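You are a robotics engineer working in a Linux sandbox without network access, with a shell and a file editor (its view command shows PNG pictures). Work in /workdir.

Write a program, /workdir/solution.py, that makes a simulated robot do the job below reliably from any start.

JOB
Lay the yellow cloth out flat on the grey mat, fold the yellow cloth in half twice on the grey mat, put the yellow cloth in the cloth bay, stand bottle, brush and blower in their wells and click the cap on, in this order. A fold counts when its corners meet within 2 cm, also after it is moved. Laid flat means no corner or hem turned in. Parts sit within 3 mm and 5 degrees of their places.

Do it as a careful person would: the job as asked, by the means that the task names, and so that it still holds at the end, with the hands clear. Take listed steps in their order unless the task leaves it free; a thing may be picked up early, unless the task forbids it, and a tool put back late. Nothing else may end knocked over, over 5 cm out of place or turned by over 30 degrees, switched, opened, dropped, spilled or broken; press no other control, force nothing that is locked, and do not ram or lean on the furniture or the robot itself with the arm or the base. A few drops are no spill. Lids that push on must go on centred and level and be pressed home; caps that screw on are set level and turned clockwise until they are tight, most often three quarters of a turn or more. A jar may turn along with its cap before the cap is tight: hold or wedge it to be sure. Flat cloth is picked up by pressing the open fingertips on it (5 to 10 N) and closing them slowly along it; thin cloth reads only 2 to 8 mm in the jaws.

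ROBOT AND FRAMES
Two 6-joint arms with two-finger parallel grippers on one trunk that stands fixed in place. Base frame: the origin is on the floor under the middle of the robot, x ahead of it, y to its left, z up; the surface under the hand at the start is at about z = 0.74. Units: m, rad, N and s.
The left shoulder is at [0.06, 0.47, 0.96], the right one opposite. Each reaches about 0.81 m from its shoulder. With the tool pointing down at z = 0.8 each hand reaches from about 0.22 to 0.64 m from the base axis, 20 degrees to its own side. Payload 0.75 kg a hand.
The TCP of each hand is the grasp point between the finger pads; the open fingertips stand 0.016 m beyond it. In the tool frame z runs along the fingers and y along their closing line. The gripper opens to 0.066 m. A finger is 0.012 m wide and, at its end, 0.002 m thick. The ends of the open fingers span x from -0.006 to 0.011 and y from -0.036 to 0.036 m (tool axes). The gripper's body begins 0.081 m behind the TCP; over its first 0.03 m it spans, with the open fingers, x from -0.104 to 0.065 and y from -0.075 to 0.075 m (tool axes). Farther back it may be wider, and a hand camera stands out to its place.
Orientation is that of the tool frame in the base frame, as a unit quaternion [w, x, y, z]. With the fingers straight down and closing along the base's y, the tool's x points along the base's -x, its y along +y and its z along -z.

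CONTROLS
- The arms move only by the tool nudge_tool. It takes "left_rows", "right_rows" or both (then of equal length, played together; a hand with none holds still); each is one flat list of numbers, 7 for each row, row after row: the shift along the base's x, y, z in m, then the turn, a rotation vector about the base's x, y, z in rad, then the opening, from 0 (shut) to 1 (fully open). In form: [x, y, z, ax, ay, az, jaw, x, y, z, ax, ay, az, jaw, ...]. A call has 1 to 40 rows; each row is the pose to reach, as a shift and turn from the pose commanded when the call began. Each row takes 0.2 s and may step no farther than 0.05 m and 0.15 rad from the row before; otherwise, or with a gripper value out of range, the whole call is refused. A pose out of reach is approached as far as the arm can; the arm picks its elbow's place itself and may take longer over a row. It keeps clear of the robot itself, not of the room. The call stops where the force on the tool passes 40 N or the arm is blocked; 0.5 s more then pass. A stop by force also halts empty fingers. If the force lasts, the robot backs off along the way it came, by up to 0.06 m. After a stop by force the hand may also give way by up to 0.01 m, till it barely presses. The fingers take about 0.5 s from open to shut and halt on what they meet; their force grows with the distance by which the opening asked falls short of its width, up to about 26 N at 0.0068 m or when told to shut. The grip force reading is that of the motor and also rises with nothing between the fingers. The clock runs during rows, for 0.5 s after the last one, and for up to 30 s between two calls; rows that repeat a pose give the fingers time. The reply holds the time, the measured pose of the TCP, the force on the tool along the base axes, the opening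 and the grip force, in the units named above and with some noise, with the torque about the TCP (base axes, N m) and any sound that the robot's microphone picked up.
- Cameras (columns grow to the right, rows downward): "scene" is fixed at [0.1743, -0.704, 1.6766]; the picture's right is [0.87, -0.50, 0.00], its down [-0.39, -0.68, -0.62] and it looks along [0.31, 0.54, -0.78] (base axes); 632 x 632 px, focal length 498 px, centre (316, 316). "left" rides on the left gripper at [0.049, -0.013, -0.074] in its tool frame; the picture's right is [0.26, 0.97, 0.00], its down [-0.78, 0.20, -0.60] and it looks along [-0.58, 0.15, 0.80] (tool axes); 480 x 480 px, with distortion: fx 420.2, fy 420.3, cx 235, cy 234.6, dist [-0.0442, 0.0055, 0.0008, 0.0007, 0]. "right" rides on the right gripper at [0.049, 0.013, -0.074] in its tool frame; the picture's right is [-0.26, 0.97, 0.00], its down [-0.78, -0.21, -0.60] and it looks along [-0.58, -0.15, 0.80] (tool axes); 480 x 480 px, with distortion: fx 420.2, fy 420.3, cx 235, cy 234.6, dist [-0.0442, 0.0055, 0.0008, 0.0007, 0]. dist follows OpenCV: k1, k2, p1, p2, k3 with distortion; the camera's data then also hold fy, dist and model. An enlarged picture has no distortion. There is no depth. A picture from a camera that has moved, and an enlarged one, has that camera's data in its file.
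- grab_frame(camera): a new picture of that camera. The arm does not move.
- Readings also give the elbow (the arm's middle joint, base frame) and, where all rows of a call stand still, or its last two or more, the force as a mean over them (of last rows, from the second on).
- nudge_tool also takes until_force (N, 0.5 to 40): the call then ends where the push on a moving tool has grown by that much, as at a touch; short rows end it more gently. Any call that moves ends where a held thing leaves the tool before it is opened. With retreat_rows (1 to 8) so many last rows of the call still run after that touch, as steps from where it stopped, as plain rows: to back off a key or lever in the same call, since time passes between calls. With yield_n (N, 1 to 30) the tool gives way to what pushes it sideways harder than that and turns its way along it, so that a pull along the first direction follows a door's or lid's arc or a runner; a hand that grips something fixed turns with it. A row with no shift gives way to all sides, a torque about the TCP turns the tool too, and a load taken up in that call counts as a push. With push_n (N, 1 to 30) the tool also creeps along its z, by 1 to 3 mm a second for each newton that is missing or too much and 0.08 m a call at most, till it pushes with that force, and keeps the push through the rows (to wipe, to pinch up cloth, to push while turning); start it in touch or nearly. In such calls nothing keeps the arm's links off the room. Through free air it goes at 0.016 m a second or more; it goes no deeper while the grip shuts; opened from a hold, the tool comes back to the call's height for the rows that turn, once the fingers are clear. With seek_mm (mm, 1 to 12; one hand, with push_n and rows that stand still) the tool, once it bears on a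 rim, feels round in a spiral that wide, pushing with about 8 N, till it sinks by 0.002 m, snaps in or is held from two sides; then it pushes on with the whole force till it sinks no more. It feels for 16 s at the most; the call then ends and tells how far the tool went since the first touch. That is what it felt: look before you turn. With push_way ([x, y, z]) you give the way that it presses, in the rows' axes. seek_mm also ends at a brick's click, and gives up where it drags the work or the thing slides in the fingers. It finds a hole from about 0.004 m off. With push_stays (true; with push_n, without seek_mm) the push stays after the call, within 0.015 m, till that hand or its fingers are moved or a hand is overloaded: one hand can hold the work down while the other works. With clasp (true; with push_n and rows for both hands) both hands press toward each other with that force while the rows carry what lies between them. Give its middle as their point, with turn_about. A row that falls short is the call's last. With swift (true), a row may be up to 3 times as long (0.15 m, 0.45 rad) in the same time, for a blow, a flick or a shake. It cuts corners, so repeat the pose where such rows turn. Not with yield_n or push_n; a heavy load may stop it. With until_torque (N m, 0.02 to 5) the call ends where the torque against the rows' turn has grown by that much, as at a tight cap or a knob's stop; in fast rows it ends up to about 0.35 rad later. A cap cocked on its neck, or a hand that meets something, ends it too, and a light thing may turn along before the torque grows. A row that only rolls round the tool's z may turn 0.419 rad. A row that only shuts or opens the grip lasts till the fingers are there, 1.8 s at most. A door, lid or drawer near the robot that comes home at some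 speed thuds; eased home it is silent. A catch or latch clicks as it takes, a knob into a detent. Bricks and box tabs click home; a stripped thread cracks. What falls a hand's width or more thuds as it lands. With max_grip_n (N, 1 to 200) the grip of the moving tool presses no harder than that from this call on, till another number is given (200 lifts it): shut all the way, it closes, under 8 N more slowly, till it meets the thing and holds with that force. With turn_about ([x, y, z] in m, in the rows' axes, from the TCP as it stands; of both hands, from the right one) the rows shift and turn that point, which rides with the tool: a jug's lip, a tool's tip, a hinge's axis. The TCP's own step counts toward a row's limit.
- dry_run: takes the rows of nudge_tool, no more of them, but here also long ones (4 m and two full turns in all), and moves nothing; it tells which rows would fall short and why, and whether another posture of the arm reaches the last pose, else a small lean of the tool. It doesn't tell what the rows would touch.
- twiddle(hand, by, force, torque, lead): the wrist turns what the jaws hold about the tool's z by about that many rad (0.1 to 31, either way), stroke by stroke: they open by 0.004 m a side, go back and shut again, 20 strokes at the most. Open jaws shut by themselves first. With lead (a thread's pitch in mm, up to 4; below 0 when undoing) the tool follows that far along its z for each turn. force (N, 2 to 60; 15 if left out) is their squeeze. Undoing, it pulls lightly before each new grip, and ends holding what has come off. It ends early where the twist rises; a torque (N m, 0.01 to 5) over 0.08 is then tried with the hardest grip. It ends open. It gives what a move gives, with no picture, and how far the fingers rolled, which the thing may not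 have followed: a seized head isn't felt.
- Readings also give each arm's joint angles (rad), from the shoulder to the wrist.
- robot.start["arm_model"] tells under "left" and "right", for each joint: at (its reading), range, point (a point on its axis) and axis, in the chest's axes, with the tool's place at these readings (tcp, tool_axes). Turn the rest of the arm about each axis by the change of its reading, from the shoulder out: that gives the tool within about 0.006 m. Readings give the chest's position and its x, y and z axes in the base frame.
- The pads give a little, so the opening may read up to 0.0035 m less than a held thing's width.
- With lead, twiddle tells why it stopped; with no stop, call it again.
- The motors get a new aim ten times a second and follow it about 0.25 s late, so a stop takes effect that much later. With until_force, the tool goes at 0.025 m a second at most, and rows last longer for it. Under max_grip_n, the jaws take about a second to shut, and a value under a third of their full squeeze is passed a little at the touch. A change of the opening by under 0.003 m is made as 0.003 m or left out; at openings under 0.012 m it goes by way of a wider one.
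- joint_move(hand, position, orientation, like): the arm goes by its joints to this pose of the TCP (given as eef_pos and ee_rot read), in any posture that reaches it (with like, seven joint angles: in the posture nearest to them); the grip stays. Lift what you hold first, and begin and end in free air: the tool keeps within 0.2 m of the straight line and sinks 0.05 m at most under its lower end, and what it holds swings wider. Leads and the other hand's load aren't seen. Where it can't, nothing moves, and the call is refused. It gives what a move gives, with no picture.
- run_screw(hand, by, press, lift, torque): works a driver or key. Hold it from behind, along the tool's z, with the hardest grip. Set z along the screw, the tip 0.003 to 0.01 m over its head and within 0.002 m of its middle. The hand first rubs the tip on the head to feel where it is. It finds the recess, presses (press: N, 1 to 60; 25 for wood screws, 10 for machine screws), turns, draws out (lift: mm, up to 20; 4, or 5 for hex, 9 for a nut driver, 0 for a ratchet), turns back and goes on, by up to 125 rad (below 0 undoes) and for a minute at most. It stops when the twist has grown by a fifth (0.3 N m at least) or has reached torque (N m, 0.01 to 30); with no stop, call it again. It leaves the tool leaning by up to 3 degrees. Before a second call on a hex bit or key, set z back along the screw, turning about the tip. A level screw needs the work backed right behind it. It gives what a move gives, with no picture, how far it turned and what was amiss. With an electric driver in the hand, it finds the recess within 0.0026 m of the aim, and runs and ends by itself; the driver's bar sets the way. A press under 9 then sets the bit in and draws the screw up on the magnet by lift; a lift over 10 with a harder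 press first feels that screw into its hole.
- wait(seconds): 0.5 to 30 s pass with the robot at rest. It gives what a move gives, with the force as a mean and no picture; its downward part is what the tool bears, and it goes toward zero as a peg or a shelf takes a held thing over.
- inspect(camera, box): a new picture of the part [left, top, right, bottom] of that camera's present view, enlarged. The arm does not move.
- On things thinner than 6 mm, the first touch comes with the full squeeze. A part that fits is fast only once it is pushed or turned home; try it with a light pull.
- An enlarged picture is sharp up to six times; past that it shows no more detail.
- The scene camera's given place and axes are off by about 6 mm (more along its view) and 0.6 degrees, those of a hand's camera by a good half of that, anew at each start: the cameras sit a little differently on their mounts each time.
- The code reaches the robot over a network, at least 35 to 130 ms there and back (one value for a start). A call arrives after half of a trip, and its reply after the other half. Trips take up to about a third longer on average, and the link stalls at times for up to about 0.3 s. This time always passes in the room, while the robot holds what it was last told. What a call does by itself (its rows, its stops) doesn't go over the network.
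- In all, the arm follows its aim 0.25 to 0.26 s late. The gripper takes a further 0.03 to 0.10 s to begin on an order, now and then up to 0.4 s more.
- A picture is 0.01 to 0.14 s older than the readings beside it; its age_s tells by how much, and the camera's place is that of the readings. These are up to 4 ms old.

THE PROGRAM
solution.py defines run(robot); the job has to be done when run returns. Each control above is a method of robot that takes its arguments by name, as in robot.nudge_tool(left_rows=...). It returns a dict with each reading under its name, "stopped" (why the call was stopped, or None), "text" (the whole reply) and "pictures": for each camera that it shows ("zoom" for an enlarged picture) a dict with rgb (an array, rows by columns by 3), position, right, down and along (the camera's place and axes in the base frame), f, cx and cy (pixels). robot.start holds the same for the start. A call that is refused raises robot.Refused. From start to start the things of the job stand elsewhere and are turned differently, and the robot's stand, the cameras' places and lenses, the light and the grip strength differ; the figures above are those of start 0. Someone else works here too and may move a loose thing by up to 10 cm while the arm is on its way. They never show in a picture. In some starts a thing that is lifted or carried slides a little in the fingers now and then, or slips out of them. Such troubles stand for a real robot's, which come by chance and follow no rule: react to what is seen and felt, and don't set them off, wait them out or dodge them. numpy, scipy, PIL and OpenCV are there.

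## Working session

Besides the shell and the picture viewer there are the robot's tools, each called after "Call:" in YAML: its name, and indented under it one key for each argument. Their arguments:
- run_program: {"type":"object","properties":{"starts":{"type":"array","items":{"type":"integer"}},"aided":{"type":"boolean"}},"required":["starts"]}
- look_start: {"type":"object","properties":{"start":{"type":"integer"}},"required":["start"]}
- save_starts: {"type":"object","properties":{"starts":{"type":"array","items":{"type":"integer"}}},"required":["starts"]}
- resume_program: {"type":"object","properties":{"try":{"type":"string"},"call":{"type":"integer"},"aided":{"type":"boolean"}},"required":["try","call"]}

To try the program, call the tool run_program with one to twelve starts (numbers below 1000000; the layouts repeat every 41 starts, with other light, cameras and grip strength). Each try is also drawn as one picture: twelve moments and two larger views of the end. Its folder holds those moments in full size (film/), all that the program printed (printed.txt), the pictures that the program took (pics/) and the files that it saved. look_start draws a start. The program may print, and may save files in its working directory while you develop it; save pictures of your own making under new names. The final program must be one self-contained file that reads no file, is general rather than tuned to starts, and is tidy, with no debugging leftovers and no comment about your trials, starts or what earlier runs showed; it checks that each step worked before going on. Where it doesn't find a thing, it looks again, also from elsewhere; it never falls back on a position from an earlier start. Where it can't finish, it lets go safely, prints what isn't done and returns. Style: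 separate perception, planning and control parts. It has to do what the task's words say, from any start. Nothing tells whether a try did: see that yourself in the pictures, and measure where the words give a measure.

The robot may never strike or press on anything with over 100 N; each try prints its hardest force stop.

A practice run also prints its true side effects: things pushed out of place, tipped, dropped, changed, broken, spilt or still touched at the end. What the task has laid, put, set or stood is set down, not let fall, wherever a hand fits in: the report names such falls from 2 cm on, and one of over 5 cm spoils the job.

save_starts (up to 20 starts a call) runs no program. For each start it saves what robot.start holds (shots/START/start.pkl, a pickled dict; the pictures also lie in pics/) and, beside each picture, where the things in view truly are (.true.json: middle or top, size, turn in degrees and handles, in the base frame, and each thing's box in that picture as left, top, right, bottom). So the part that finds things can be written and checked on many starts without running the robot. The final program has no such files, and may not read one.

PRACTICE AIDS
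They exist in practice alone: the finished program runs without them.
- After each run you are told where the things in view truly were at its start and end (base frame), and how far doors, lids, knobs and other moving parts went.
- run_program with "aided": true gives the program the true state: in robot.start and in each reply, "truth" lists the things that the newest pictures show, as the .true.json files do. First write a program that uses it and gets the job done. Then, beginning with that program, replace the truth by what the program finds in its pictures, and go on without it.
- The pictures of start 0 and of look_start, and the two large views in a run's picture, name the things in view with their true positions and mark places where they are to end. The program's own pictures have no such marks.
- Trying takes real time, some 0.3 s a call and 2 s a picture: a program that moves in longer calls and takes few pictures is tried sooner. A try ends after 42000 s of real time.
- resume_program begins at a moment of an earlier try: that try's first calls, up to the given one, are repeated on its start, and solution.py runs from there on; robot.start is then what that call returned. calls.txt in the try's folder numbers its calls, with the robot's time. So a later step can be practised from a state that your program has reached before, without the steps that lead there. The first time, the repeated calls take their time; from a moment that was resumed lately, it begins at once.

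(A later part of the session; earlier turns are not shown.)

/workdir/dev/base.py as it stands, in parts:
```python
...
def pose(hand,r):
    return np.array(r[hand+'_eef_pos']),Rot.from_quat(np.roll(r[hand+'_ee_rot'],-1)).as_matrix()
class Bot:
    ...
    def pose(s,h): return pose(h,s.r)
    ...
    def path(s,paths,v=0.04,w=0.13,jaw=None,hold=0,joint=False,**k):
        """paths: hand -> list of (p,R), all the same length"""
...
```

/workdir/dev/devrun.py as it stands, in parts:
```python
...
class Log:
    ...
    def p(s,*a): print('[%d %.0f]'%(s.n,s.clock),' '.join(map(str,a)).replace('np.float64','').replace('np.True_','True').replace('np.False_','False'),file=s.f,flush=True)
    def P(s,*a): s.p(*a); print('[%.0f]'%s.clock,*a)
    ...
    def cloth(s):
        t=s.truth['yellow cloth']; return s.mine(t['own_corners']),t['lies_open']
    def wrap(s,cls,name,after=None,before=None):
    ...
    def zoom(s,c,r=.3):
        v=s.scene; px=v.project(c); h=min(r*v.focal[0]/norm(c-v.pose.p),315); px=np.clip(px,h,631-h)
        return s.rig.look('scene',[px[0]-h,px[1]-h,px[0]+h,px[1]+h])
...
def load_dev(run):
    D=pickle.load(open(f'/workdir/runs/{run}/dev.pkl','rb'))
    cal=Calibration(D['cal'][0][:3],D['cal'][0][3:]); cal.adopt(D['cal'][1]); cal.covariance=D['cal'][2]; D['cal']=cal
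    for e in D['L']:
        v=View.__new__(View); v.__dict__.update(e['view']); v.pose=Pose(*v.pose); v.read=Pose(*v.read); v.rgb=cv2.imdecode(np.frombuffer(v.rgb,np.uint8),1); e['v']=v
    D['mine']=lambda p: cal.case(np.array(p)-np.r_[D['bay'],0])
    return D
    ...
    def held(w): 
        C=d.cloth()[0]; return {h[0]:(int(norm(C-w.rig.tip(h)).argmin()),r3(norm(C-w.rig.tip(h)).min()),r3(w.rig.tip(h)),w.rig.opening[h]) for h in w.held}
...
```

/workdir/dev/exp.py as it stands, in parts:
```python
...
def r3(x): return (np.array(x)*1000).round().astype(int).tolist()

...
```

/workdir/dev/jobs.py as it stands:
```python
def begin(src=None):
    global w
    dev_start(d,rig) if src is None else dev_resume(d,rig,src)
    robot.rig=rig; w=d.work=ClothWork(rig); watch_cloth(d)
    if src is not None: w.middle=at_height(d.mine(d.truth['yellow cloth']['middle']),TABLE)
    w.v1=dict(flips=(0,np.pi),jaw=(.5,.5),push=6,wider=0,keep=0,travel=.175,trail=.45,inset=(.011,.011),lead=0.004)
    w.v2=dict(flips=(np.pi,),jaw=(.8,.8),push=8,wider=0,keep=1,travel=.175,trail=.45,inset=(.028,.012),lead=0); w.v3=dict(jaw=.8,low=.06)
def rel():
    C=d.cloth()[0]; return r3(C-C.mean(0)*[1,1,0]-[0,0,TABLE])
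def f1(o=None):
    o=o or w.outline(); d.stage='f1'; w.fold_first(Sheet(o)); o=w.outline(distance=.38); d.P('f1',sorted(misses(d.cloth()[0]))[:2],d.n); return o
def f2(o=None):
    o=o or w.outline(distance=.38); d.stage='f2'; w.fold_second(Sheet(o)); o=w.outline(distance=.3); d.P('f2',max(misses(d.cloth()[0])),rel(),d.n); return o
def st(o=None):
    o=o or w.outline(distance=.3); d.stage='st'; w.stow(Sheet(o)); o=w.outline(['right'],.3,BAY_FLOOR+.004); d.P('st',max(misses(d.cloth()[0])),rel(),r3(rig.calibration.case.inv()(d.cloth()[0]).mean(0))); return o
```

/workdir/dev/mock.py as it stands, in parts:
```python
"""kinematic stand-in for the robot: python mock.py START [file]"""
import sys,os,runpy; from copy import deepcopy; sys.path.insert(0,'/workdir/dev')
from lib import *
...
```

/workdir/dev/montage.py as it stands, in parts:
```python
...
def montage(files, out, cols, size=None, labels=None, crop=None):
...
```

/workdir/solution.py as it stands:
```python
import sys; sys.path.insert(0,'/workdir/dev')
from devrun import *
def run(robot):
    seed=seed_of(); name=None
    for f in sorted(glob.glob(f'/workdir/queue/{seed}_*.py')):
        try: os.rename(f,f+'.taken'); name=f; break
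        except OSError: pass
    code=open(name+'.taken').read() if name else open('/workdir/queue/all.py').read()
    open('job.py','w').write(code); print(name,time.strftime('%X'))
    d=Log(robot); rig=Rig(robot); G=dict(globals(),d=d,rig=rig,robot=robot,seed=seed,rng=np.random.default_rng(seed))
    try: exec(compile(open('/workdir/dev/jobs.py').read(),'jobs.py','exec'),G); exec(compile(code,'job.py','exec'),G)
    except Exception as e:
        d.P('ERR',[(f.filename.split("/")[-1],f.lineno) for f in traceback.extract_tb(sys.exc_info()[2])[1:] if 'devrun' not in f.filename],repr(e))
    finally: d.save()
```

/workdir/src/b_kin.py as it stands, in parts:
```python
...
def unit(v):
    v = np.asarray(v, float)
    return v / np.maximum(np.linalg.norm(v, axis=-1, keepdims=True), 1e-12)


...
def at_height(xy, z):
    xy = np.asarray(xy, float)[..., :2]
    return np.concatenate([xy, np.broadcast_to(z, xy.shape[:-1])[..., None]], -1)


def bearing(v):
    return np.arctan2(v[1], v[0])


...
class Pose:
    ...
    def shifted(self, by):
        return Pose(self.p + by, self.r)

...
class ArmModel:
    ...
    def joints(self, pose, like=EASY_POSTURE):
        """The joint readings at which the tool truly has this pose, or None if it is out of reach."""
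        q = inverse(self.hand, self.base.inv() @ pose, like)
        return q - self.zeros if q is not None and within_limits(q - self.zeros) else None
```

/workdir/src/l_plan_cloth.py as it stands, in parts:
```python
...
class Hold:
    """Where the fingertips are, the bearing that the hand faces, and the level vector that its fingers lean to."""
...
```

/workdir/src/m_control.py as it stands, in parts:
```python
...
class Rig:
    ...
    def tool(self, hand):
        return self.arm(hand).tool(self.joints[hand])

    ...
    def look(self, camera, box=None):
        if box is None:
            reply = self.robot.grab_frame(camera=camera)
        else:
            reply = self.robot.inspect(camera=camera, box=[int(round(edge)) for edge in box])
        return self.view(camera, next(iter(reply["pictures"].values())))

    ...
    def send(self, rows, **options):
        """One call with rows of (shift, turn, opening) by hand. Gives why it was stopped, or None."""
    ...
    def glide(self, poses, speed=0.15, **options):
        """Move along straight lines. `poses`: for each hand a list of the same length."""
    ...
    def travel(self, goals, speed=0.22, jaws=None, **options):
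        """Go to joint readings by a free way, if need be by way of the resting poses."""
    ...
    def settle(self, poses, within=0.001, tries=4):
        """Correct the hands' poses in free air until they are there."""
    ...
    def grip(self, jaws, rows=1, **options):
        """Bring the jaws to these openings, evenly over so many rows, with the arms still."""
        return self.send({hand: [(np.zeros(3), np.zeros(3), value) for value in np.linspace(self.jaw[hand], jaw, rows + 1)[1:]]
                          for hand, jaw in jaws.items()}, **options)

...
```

Call:
resume_program:
  try: "013_start2"
  call: 64
  aided: true

```text
start 2: the program ran to its end; ended at 103 s after 1 calls; force stops 0; side effects: none; picture: runs/021_start2/film.png
truly, at the start (base frame, m): yellow cloth middle [0.498, 0.123, 0.76], its own corners [[0.409, 0.2, 0.75], [0.433, 0.126, 0.741], [0.521, 0.012, 0.742], [0.519, 0.205, 0.752]], 24% lying open; cloth bay top [0.473, -0.47, 0.752], turned -90.0 degrees; screen cleaner bottle middle [0.323, -0.343, 0.799], turned 158.0 degrees; red vent brush middle [0.329, -0.498, 0.79], turned -90.0 degrees; black dust blower middle [0.329, -0.565, 0.798], turned -90.0 degrees; blue spray cap middle [0.329, -0.44, 0.762], turned -90.0 degrees; cleaning board middle [0.467, -0.47, 0.744], turned -90.0 degrees; blue cleaning case middle [0.502, -0.47, 0.762], turned -90.0 degrees; white lead plug middle [0.596, -0.643, 0.752], turned 0.0 degrees
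truly, at the end (base frame, m): yellow cloth middle [0.454, -0.116, 0.742], its own corners [[0.309, -0.286, 0.741], [0.613, -0.255, 0.743], [0.595, 0.049, 0.752], [0.287, 0.027, 0.744]], 98% lying open; grey mat top [0.485, -0.12, 0.74], turned -90.0 degrees; cloth bay top [0.473, -0.47, 0.752], turned -90.0 degrees; screen cleaner bottle middle [0.323, -0.343, 0.799], turned 158.0 degrees; red vent brush middle [0.329, -0.498, 0.79], turned -90.0 degrees; black dust blower middle [0.329, -0.565, 0.798], turned -90.0 degrees; blue spray cap middle [0.329, -0.44, 0.762], turned -90.0 degrees
/workdir/queue/2_a.py 08:04:52
[103] ERR [('job.py', 1), ('jobs.py', 5)] KeyError('middle')
real 1
```

Call:
resume_program:
  try: "013_start2"
  call: 64
  aided: true

```text
start 2: the program ran to its end; ended at 103 s after 1 calls; force stops 0; side effects: none; picture: runs/022_start2/film.png
truly, at the start (base frame, m): yellow cloth middle [0.498, 0.123, 0.76], its own corners [[0.409, 0.2, 0.75], [0.433, 0.126, 0.741], [0.521, 0.012, 0.742], [0.519, 0.205, 0.752]], 24% lying open; cloth bay top [0.473, -0.47, 0.752], turned -90.0 degrees; screen cleaner bottle middle [0.323, -0.343, 0.799], turned 158.0 degrees; red vent brush middle [0.329, -0.498, 0.79], turned -90.0 degrees; black dust blower middle [0.329, -0.565, 0.798], turned -90.0 degrees; blue spray cap middle [0.329, -0.44, 0.762], turned -90.0 degrees; cleaning board middle [0.467, -0.47, 0.744], turned -90.0 degrees; blue cleaning case middle [0.502, -0.47, 0.762], turned -90.0 degrees; white lead plug middle [0.596, -0.643, 0.752], turned 0.0 degrees
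truly, at the end (base frame, m): yellow cloth middle [0.454, -0.116, 0.742], its own corners [[0.309, -0.286, 0.741], [0.613, -0.255, 0.743], [0.595, 0.049, 0.752], [0.287, 0.027, 0.744]], 98% lying open; grey mat top [0.485, -0.12, 0.74], turned -90.0 degrees; cloth bay top [0.473, -0.47, 0.752], turned -90.0 degrees; screen cleaner bottle middle [0.323, -0.343, 0.799], turned 158.0 degrees; red vent brush middle [0.329, -0.498, 0.79], turned -90.0 degrees; black dust blower middle [0.329, -0.565, 0.798], turned -90.0 degrees; blue spray cap middle [0.329, -0.44, 0.762], turned -90.0 degrees
/workdir/queue/2_b.py 08:05:29
[103] ERR [('job.py', 1), ('jobs.py', 5)] KeyError('middle')
real 1
```

```bash
cd /workdir; sed -i "s/w.middle=at_height(d.mine(d.truth\['yellow cloth'\]\['middle'\]),TABLE)/w.middle=at_height(d.cloth()[0].mean(0),TABLE)/" dev/jobs.py; mv queue/2_a.py.taken queue/2_a.py; rm queue/2_b*
```

```text
(no output)
```

Call:
resume_program:
  try: "013_start2"
  call: 64
  aided: true

```text
start 2: the program ran to its end; ended at 219 s after 55 calls; force stops 0; side effects: none; picture: runs/023_start2/film.png
truly, at the start (base frame, m): yellow cloth middle [0.498, 0.123, 0.76], its own corners [[0.409, 0.2, 0.75], [0.433, 0.126, 0.741], [0.521, 0.012, 0.742], [0.519, 0.205, 0.752]], 24% lying open; cloth bay top [0.473, -0.47, 0.752], turned -90.0 degrees; screen cleaner bottle middle [0.323, -0.343, 0.799], turned 158.0 degrees; red vent brush middle [0.329, -0.498, 0.79], turned -90.0 degrees; black dust blower middle [0.329, -0.565, 0.798], turned -90.0 degrees; blue spray cap middle [0.329, -0.44, 0.762], turned -90.0 degrees; cleaning board middle [0.467, -0.47, 0.744], turned -90.0 degrees; blue cleaning case middle [0.502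, -0.47, 0.762], turned -90.0 degrees; white lead plug middle [0.596, -0.643, 0.752], turned 0.0 degrees
truly, at the end (base frame, m): yellow cloth middle [0.459, -0.494, 0.761], its own corners [[0.541, -0.44, 0.753], [0.534, -0.433, 0.755], [0.516, -0.403, 0.753], [0.536, -0.436, 0.753]], 25% lying open; grey mat top [0.485, -0.12, 0.74], turned -90.0 degrees; cloth bay top [0.473, -0.47, 0.752], turned -90.0 degrees; red vent brush middle [0.329, -0.498, 0.79], turned -90.0 degrees; black dust blower middle [0.329, -0.565, 0.798], turned -90.0 degrees; blue spray cap middle [0.329, -0.44, 0.762], turned -90.0 degrees; cleaning board middle [0.467, -0.47, 0.744], turned -90.0 degrees; blue cleaning case middle [0.502, -0.47, 0.762], turned -90.0 degrees; white lead plug middle [0.596, -0.643, 0.752], turned 0.0 degrees; grey lead plug middle [0.583, -0.703, 0.752], turned -2.0 degrees; blue lead plug middle [0.553, -0.758, 0.752], turned -4.0 degrees; white lead middle [0.69, -0.643, 0.751]; grey lead middle [0.69, -0.703, 0.751]; lead board middle [0.69, -0.698, 0.744], turned -90.0 degrees; blue lead middle [0.69, -0.758, 0.75]; white lead plug middle [0.784, -0.643, 0.752], turned 179.0 degrees
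/workdir/queue/2_a.py 08:06:13
[148] f1 [12, 14] 26
[188] f2 27 [[10, -10, 1], [-2, 12, 2], [-13, 4, 1], [5, -6, 1]] 41
[219] st 45 [[9, -12, 13], [2, -5, 15], [-16, 25, 13], [4, -8, 13]] [59, 42, 754]
real 948
```

```bash
cd /workdir; cut -c1-250 runs/023_start2/log.txt; python dev/sheet.py 023_start2 /tmp/a.png 4
```

```text
[7 107] outline area 1.00 ([[311, -286, 741], [615, -254, 743], [596, 50, 752], [288, 27, 744]], 0.98) [((0.84), 0, 5), ((0.4), 1, 2), ((0.99), 2, 5), ((1.0), 3, 3)]
[7 107]    sheet [313, 317, 312, 310] ragged 9 blunt [3, 13, 5, 1] true sides [306, 305, 309, 314]
[8 113] pinch {'l': ([449, 30, 740], (-1.49), (0.1), 0.5), 'r': ([472, -261, 740], (-1.49), (0.0), 0.5)} ([[311, -286, 741], [615, -254, 743], [596, 50, 752], [288, 27, 744]], 0.98)
[14 126] pinched {'l': (2, 139, [451, 27, 740], 0.0023), 'r': (1, 112, [476, -258, 746], 0.002)} ([[329, -289, 741], [588, -263, 743], [589, 45, 749], [307, 27, 744]], 0.88)
[15 131] carried {'l': (2, 142, [310, 43, 912], 0.0023), 'r': (1, 138, [589, 40, 913], 0.002)} ([[612, 49, 776], [604, 49, 776], [298, 57, 772], [297, 38, 769]], 0.14)
[16 132] hang {'l': (2, 142, [310, 43, 912], 0.0023), 'r': (1, 137, [590, 41, 913], 0.002)} ([[613, 47, 776], [604, 47, 777], [298, 55, 771], [298, 39, 769]], 0.14)
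[18 136] carried {'l': (3, 116, [311, -138, 753], 0.0023), 'r': (0, 106, [598, -134, 752], 0.002)} ([[616, -30, 741], [606, -21, 744], [297, -15, 749], [300, -23, 741]], 0.46)
[20 139] released ([[623, -45, 741], [614, -35, 745], [304, -13, 749], [306, -22, 741]], 0.48)
[26 148] outline area 0.49 ([[624, -43, 741], [615, -34, 745], [304, -12, 749], [307, -21, 741]], 0.48) [((0.76), 3, 132), ((1.0), 0, 131), ((0.43), 1, 2), ((0.56), 3, 3)]
[26 148]    sheet [312, 152, 319, 150] ragged 12 blunt [2, 0, 10, 9] true sides [14, 311, 12, 318]
[26 148] f1 [12, 14] 26
[27 154] pinch {'l': ([463, -43, 740], (1.55), (0.6), 0.8), 'r': ([460, -154, 740], (-1.59), (0.0), 0.8)} ([[624, -43, 741], [615, -34, 745], [304, -12, 749], [307, -21, 741]], 0.48)
[32 170] pinched {'l': (1, 128, [468, -49, 745], 0.0043), 'r': (1, 178, [463, -153, 743], 0.0027)} ([[609, -46, 741], [595, -34, 745], [334, -13, 748], [328, -28, 741]], 0.42)
[33 173] carried {'l': (1, 129, [577, -26, 916], 0.0031), 'r': (1, 175, [580, -132, 917], 0.0027)} ([[586, -34, 769], [580, -16, 787], [550, -23, 783], [567, -22, 766]], 0.1)
[34 175] hang {'l': (1, 130, [577, -26, 916], 0.0031), 'r': (1, 176, [581, -133, 915], 0.0027)} ([[586, -31, 769], [578, -13, 787], [549, -21, 783], [567, -19, 766]], 0.1)
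[36 179] carried {'l': (2, 117, [412, -29, 750], 0.0031), 'r': (2, 169, [410, -132, 746], 0.0027)} ([[553, -24, 741], [539, -2, 743], [526, -10, 741], [547, -19, 741]], 0.24)
[38 182] released ([[540, -38, 741], [527, -16, 742], [517, -24, 741], [535, -34, 741]], 0.26)
[41 188] outline area 0.25 ([[539, -38, 741], [527, -16, 742], [516, -24, 741], [534, -34, 741]], 0.26) [((0.91), 0, 140), ((1.0), 2, 142)]
[41 188]    sheet [143, 164, 174, 150] ragged 14 blunt [10, 3, 17, 6] true sides [25, 14, 21, 6]
[41 188] f2 27 [[10, -10, 1], [-2, 12, 2], [-13, 4, 1], [5, -6, 1]] 41
[42 192] pinch {'r': ([451, -131, 740], (-0.06), (0.0), 0.8)} ([[539, -38, 741], [527, -16, 742], [516, -24, 741], [534, -34, 741]], 0.26)
[48 204] pinched {'r': (2, 109, [455, -127, 744], 0.0051)} ([[541, -53, 741], [529, -35, 743], [517, -38, 741], [536, -48, 741]], 0.21)
[49 211] carried {'r': (0, 117, [475, -535, 758], 0.0047)} ([[544, -440, 753], [536, -433, 756], [518, -403, 753], [539, -436, 753]], 0.23)
[51 215] released ([[545, -438, 753], [538, -431, 755], [520, -401, 753], [540, -434, 753]], 0.25)
[55 219] outline area 0.25 ([[545, -438, 753], [538, -431, 755], [520, -402, 753], [540, -434, 753]], 0.25) [((1.0), 0, 129), ((0.54), 2, 3), ((0.76), 2, 137)]
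[55 219]    sheet [154, 163, 162, 153] ragged 23 blunt [8, 3, 25, 5] true sides [10, 35, 39, 6]
[55 219] st 45 [[9, -12, 13], [2, -5, 15], [-16, 25, 13], [4, -8, 13]] [59, 42, 754]
```

View /tmp/a.png

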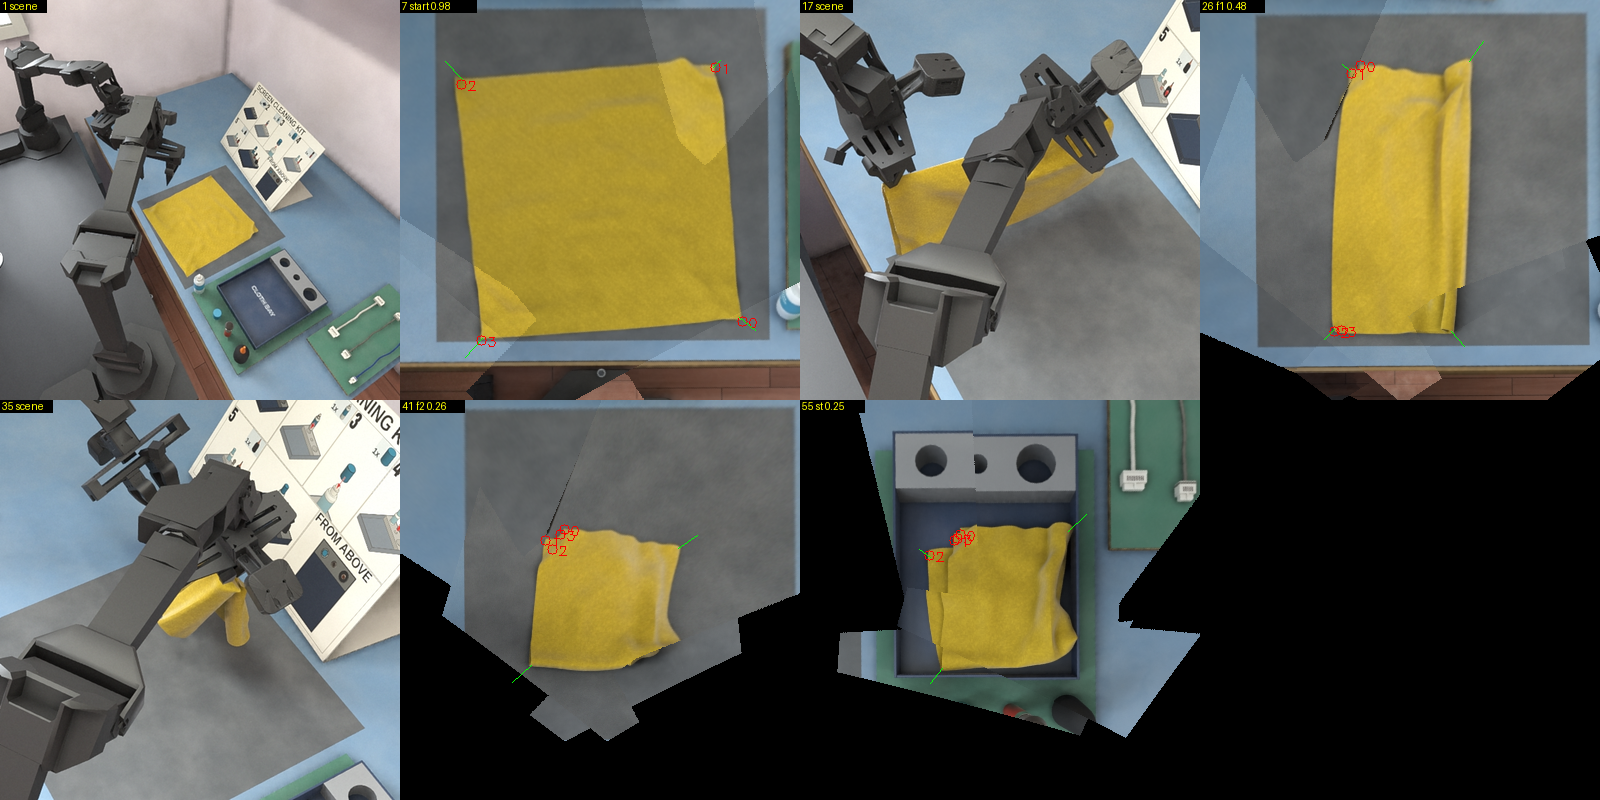

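```bash
cd /workdir; cat >> dev/jobs.py <<'E'
def scoop_hold(hand,point,inward,lean,opening,flip=None):
    """hold whose lower fingertip is at point"""
    best=None
    for f in (bearing(inward)+np.pi/2,bearing(inward)-np.pi/2):
        home=bearing(point-SHOULDER[hand]); f=home+wrap(f-home)
        up=np.cos(lean)*inward+np.sin(lean)*UP
        h=Hold(point+(opening/2+.003)*up,f,lean*inward); q=rig.arm(hand).joints(h.pose)
        if q is not None and (best is None or np.abs(q-EASY_POSTURE).sum()<best[0]): best=(np.abs(q-EASY_POSTURE).sum(),h,q)
    return best[1]
def scoop(hand,edge,inward,lean=.95,jaw=.8,deep=.025,speed=.05,push=3,before=.012,close=True):
    h=scoop_hold(hand,edge-before*inward,inward,lean,jaw*JAW_SPAN)
    d.p('scoop',hand,r3(edge),round(h.facing,2),rig.arm(hand).joints(h.pose).round(2))
    hov=h.pose.shifted(.05*UP-.01*inward)
    rig.travel({hand:rig.arm(hand).joints(hov)},hold=1,jaws={hand:jaw})
    rig.glide({hand:[h.pose.shifted(.012*UP)]},.08); rig.settle({hand:h.pose.shifted(.01*UP)},.002,2); rig.glide({hand:[h.pose.shifted(.001*UP)]},.05)
    rig.grip({hand:jaw},2,push_n=push,push_way=[0,0,-1]); d.p('down',r3(rig.tip(hand)-h.tip),rig.force[hand],r3(d.cloth()[0])); rig.look(hand)
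    rig.glide({hand:[rig.tool(hand).shifted((before+deep)*inward)]},speed,push_n=push,push_way=[0,0,-1])
    d.p('slid',r3(rig.tip(hand)-h.tip),rig.force[hand],r3(d.cloth()[0])); rig.look(hand); d.zoom(edge,.12)
    if close:
        rig.send({hand:[(1e-4*(k%2)*UP,LEVEL,max(0,jaw*(3-k)/4)) for k in range(5)]}); d.P('closed',rig.opening[hand],r3(d.cloth()[0])); rig.look(hand)
        w.held[hand]=0.
E
cat > dev/pics.py <<'E'
"""python pics.py RUN out cols [from] [to]: all pictures of a run"""
import sys; sys.path.insert(0,'/workdir/dev')
from devrun import *
L=load_dev(sys.argv[1])['L']; a=int(sys.argv[4]) if len(sys.argv)>4 else 0; b=int(sys.argv[5]) if len(sys.argv)>5 else 9999
L=[e for e in L if a<=e['n']<=b]
montage([e['v'].rgb for e in L],sys.argv[2],int(sys.argv[3]),400,[f"{e['n']} {e['v'].camera} {e['stage']}" for e in L])
E
cat > queue/2_c.py <<'E'
begin(2); C=d.cloth()[0]; across=unit(np.cross(UP,at_height(C[0]+C[1]-C[2]-C[3],0))); mid=at_height(C.mean(0),TABLE)
for k,(off,lean,speed,push) in enumerate([(.06,.95,.05,3),(-.05,.95,.2,8),(0,1.08,.1,5)]):
    C=d.cloth()[0]; mid=at_height(C.mean(0),TABLE)
    d.stage='sc%d'%k; scoop('left',mid+.008*across+off*np.cross(across,UP),-across,lean,.8 if lean<1 else 1.,.028,speed,push)
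    w.held={}; rig.grip({'left':.6}); rig.glide({'left':[rig.tool('left').shifted(.05*across+.01*UP)]},.08); d.p('off',r3(d.cloth()[0]))
E
cd dev; sed -i 's/^import sys,os,runpy;/import sys,os,runpy;/' mock.py; grep -n "^26 \|^41 " ../runs/023_start2/calls.txt; sed -n '88,92p' ../runs/023_start2/calls.txt; wc -l ../runs/023_start2/calls.txt
```

```text
26:26 44.1 s grab_frame
41:41 71.6 s nudge_tool
88 145.3 s grab_frame
89 147.5 s nudge_tool
90 147.6 s grab_frame
91 153.9 s nudge_tool
92 155.2 s nudge_tool
119 ../runs/023_start2/calls.txt
```

```bash
cd /workdir; ls; ls src dev queue; wc -l src/* dev/*.py; cat queue/2_c.py; cat dev/jobs.py
```

```text
dev
pics
queue
runs
shots
solution.py
src
start0
dev:
__pycache__
base.py
cal_16.pkl
cal_2.pkl
cal_20.pkl
cal_24.pkl
cal_3.pkl
cal_38.pkl
cal_7.pkl
cal_9.pkl
devrun.py
edges.py
exp.py
fits.pkl
jobs.py
lib.py
m1.png
m2.png
mock.py
montage.py
pics.py
runner.py
sheet.py
show.py
summ.py
t_c.py
t_cal.py
t_cloth.py
t_find.py
t_fing.py
t_fit.py
t_geo.py
t_kin.py
t_kin2.py
t_kin3.py
t_sag.py
vis.py

queue:
2_a.py.taken
2_c.py

src:
a_head.py
b_kin.py
c_calib.py
d_cloth.py
k_plan.py
l_plan_cloth.py
m_control.py
n_cloth.py
    45 src/a_head.py
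   174 src/b_kin.py
   457 src/c_calib.py
   141 src/d_cloth.py
   151 src/k_plan.py
   198 src/l_plan_cloth.py
   201 src/m_control.py
   344 src/n_cloth.py
   103 dev/base.py
   106 dev/devrun.py
    92 dev/edges.py
   191 dev/exp.py
    36 dev/jobs.py
    21 dev/lib.py
    52 dev/mock.py
    16 dev/montage.py
     6 dev/pics.py
    14 dev/runner.py
    29 dev/sheet.py
     5 dev/show.py
    16 dev/summ.py
    16 dev/t_c.py
    17 dev/t_cal.py
    23 dev/t_cloth.py
    12 dev/t_find.py
    57 dev/t_fing.py
    20 dev/t_fit.py
    43 dev/t_geo.py
    23 dev/t_kin.py
    46 dev/t_kin2.py
    28 dev/t_kin3.py
    23 dev/t_sag.py
    19 dev/vis.py
  2725 total
begin(2); C=d.cloth()[0]; across=unit(np.cross(UP,at_height(C[0]+C[1]-C[2]-C[3],0))); mid=at_height(C.mean(0),TABLE)
for k,(off,lean,speed,push) in enumerate([(.06,.95,.05,3),(-.05,.95,.2,8),(0,1.08,.1,5)]):
    C=d.cloth()[0]; mid=at_height(C.mean(0),TABLE)
    d.stage='sc%d'%k; scoop('left',mid+.008*across+off*np.cross(across,UP),-across,lean,.8 if lean<1 else 1.,.028,speed,push)
    w.held={}; rig.grip({'left':.6}); rig.glide({'left':[rig.tool('left').shifted(.05*across+.01*UP)]},.08); d.p('off',r3(d.cloth()[0]))
def begin(src=None):
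    global w
    dev_start(d,rig) if src is None else dev_resume(d,rig,src)
    robot.rig=rig; w=d.work=ClothWork(rig); watch_cloth(d)
    if src is not None: w.middle=at_height(d.cloth()[0].mean(0),TABLE)
    w.v1=dict(flips=(0,np.pi),jaw=(.5,.5),push=6,wider=0,keep=0,travel=.175,trail=.45,inset=(.011,.011),lead=0.004)
    w.v2=dict(flips=(np.pi,),jaw=(.8,.8),push=8,wider=0,keep=1,travel=.175,trail=.45,inset=(.028,.012),lead=0); w.v3=dict(jaw=.8,low=.06)
def rel():
    C=d.cloth()[0]; return r3(C-C.mean(0)*[1,1,0]-[0,0,TABLE])
def f1(o=None):
    o=o or w.outline(); d.stage='f1'; w.fold_first(Sheet(o)); o=w.outline(distance=.38); d.P('f1',sorted(misses(d.cloth()[0]))[:2],d.n); return o
def f2(o=None):
    o=o or w.outline(distance=.38); d.stage='f2'; w.fold_second(Sheet(o)); o=w.outline(distance=.3); d.P('f2',max(misses(d.cloth()[0])),rel(),d.n); return o
def st(o=None):
    o=o or w.outline(distance=.3); d.stage='st'; w.stow(Sheet(o)); o=w.outline(['right'],.3,BAY_FLOOR+.004); d.P('st',max(misses(d.cloth()[0])),rel(),r3(rig.calibration.case.inv()(d.cloth()[0]).mean(0))); return o
def scoop_hold(hand,point,inward,lean,opening,flip=None):
    """hold whose lower fingertip is at point"""
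    best=None
    for f in (bearing(inward)+np.pi/2,bearing(inward)-np.pi/2):
        home=bearing(point-SHOULDER[hand]); f=home+wrap(f-home)
        up=np.cos(lean)*inward+np.sin(lean)*UP
        h=Hold(point+(opening/2+.003)*up,f,lean*inward); q=rig.arm(hand).joints(h.pose)
        if q is not None and (best is None or np.abs(q-EASY_POSTURE).sum()<best[0]): best=(np.abs(q-EASY_POSTURE).sum(),h,q)
    return best[1]
def scoop(hand,edge,inward,lean=.95,jaw=.8,deep=.025,speed=.05,push=3,before=.012,close=True):
    h=scoop_hold(hand,edge-before*inward,inward,lean,jaw*JAW_SPAN)
    d.p('scoop',hand,r3(edge),round(h.facing,2),rig.arm(hand).joints(h.pose).round(2))
    hov=h.pose.shifted(.05*UP-.01*inward)
    rig.travel({hand:rig.arm(hand).joints(hov)},hold=1,jaws={hand:jaw})
    rig.glide({hand:[h.pose.shifted(.012*UP)]},.08); rig.settle({hand:h.pose.shifted(.01*UP)},.002,2); rig.glide({hand:[h.pose.shifted(.001*UP)]},.05)
    rig.grip({hand:jaw},2,push_n=push,push_way=[0,0,-1]); d.p('down',r3(rig.tip(hand)-h.tip),rig.force[hand],r3(d.cloth()[0])); rig.look(hand)
    rig.glide({hand:[rig.tool(hand).shifted((before+deep)*inward)]},speed,push_n=push,push_way=[0,0,-1])
    d.p('slid',r3(rig.tip(hand)-h.tip),rig.force[hand],r3(d.cloth()[0])); rig.look(hand); d.zoom(edge,.12)
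    if close:
        rig.send({hand:[(1e-4*(k%2)*UP,LEVEL,max(0,jaw*(3-k)/4)) for k in range(5)]}); d.P('closed',rig.opening[hand],r3(d.cloth()[0])); rig.look(hand)
        w.held[hand]=0.
```

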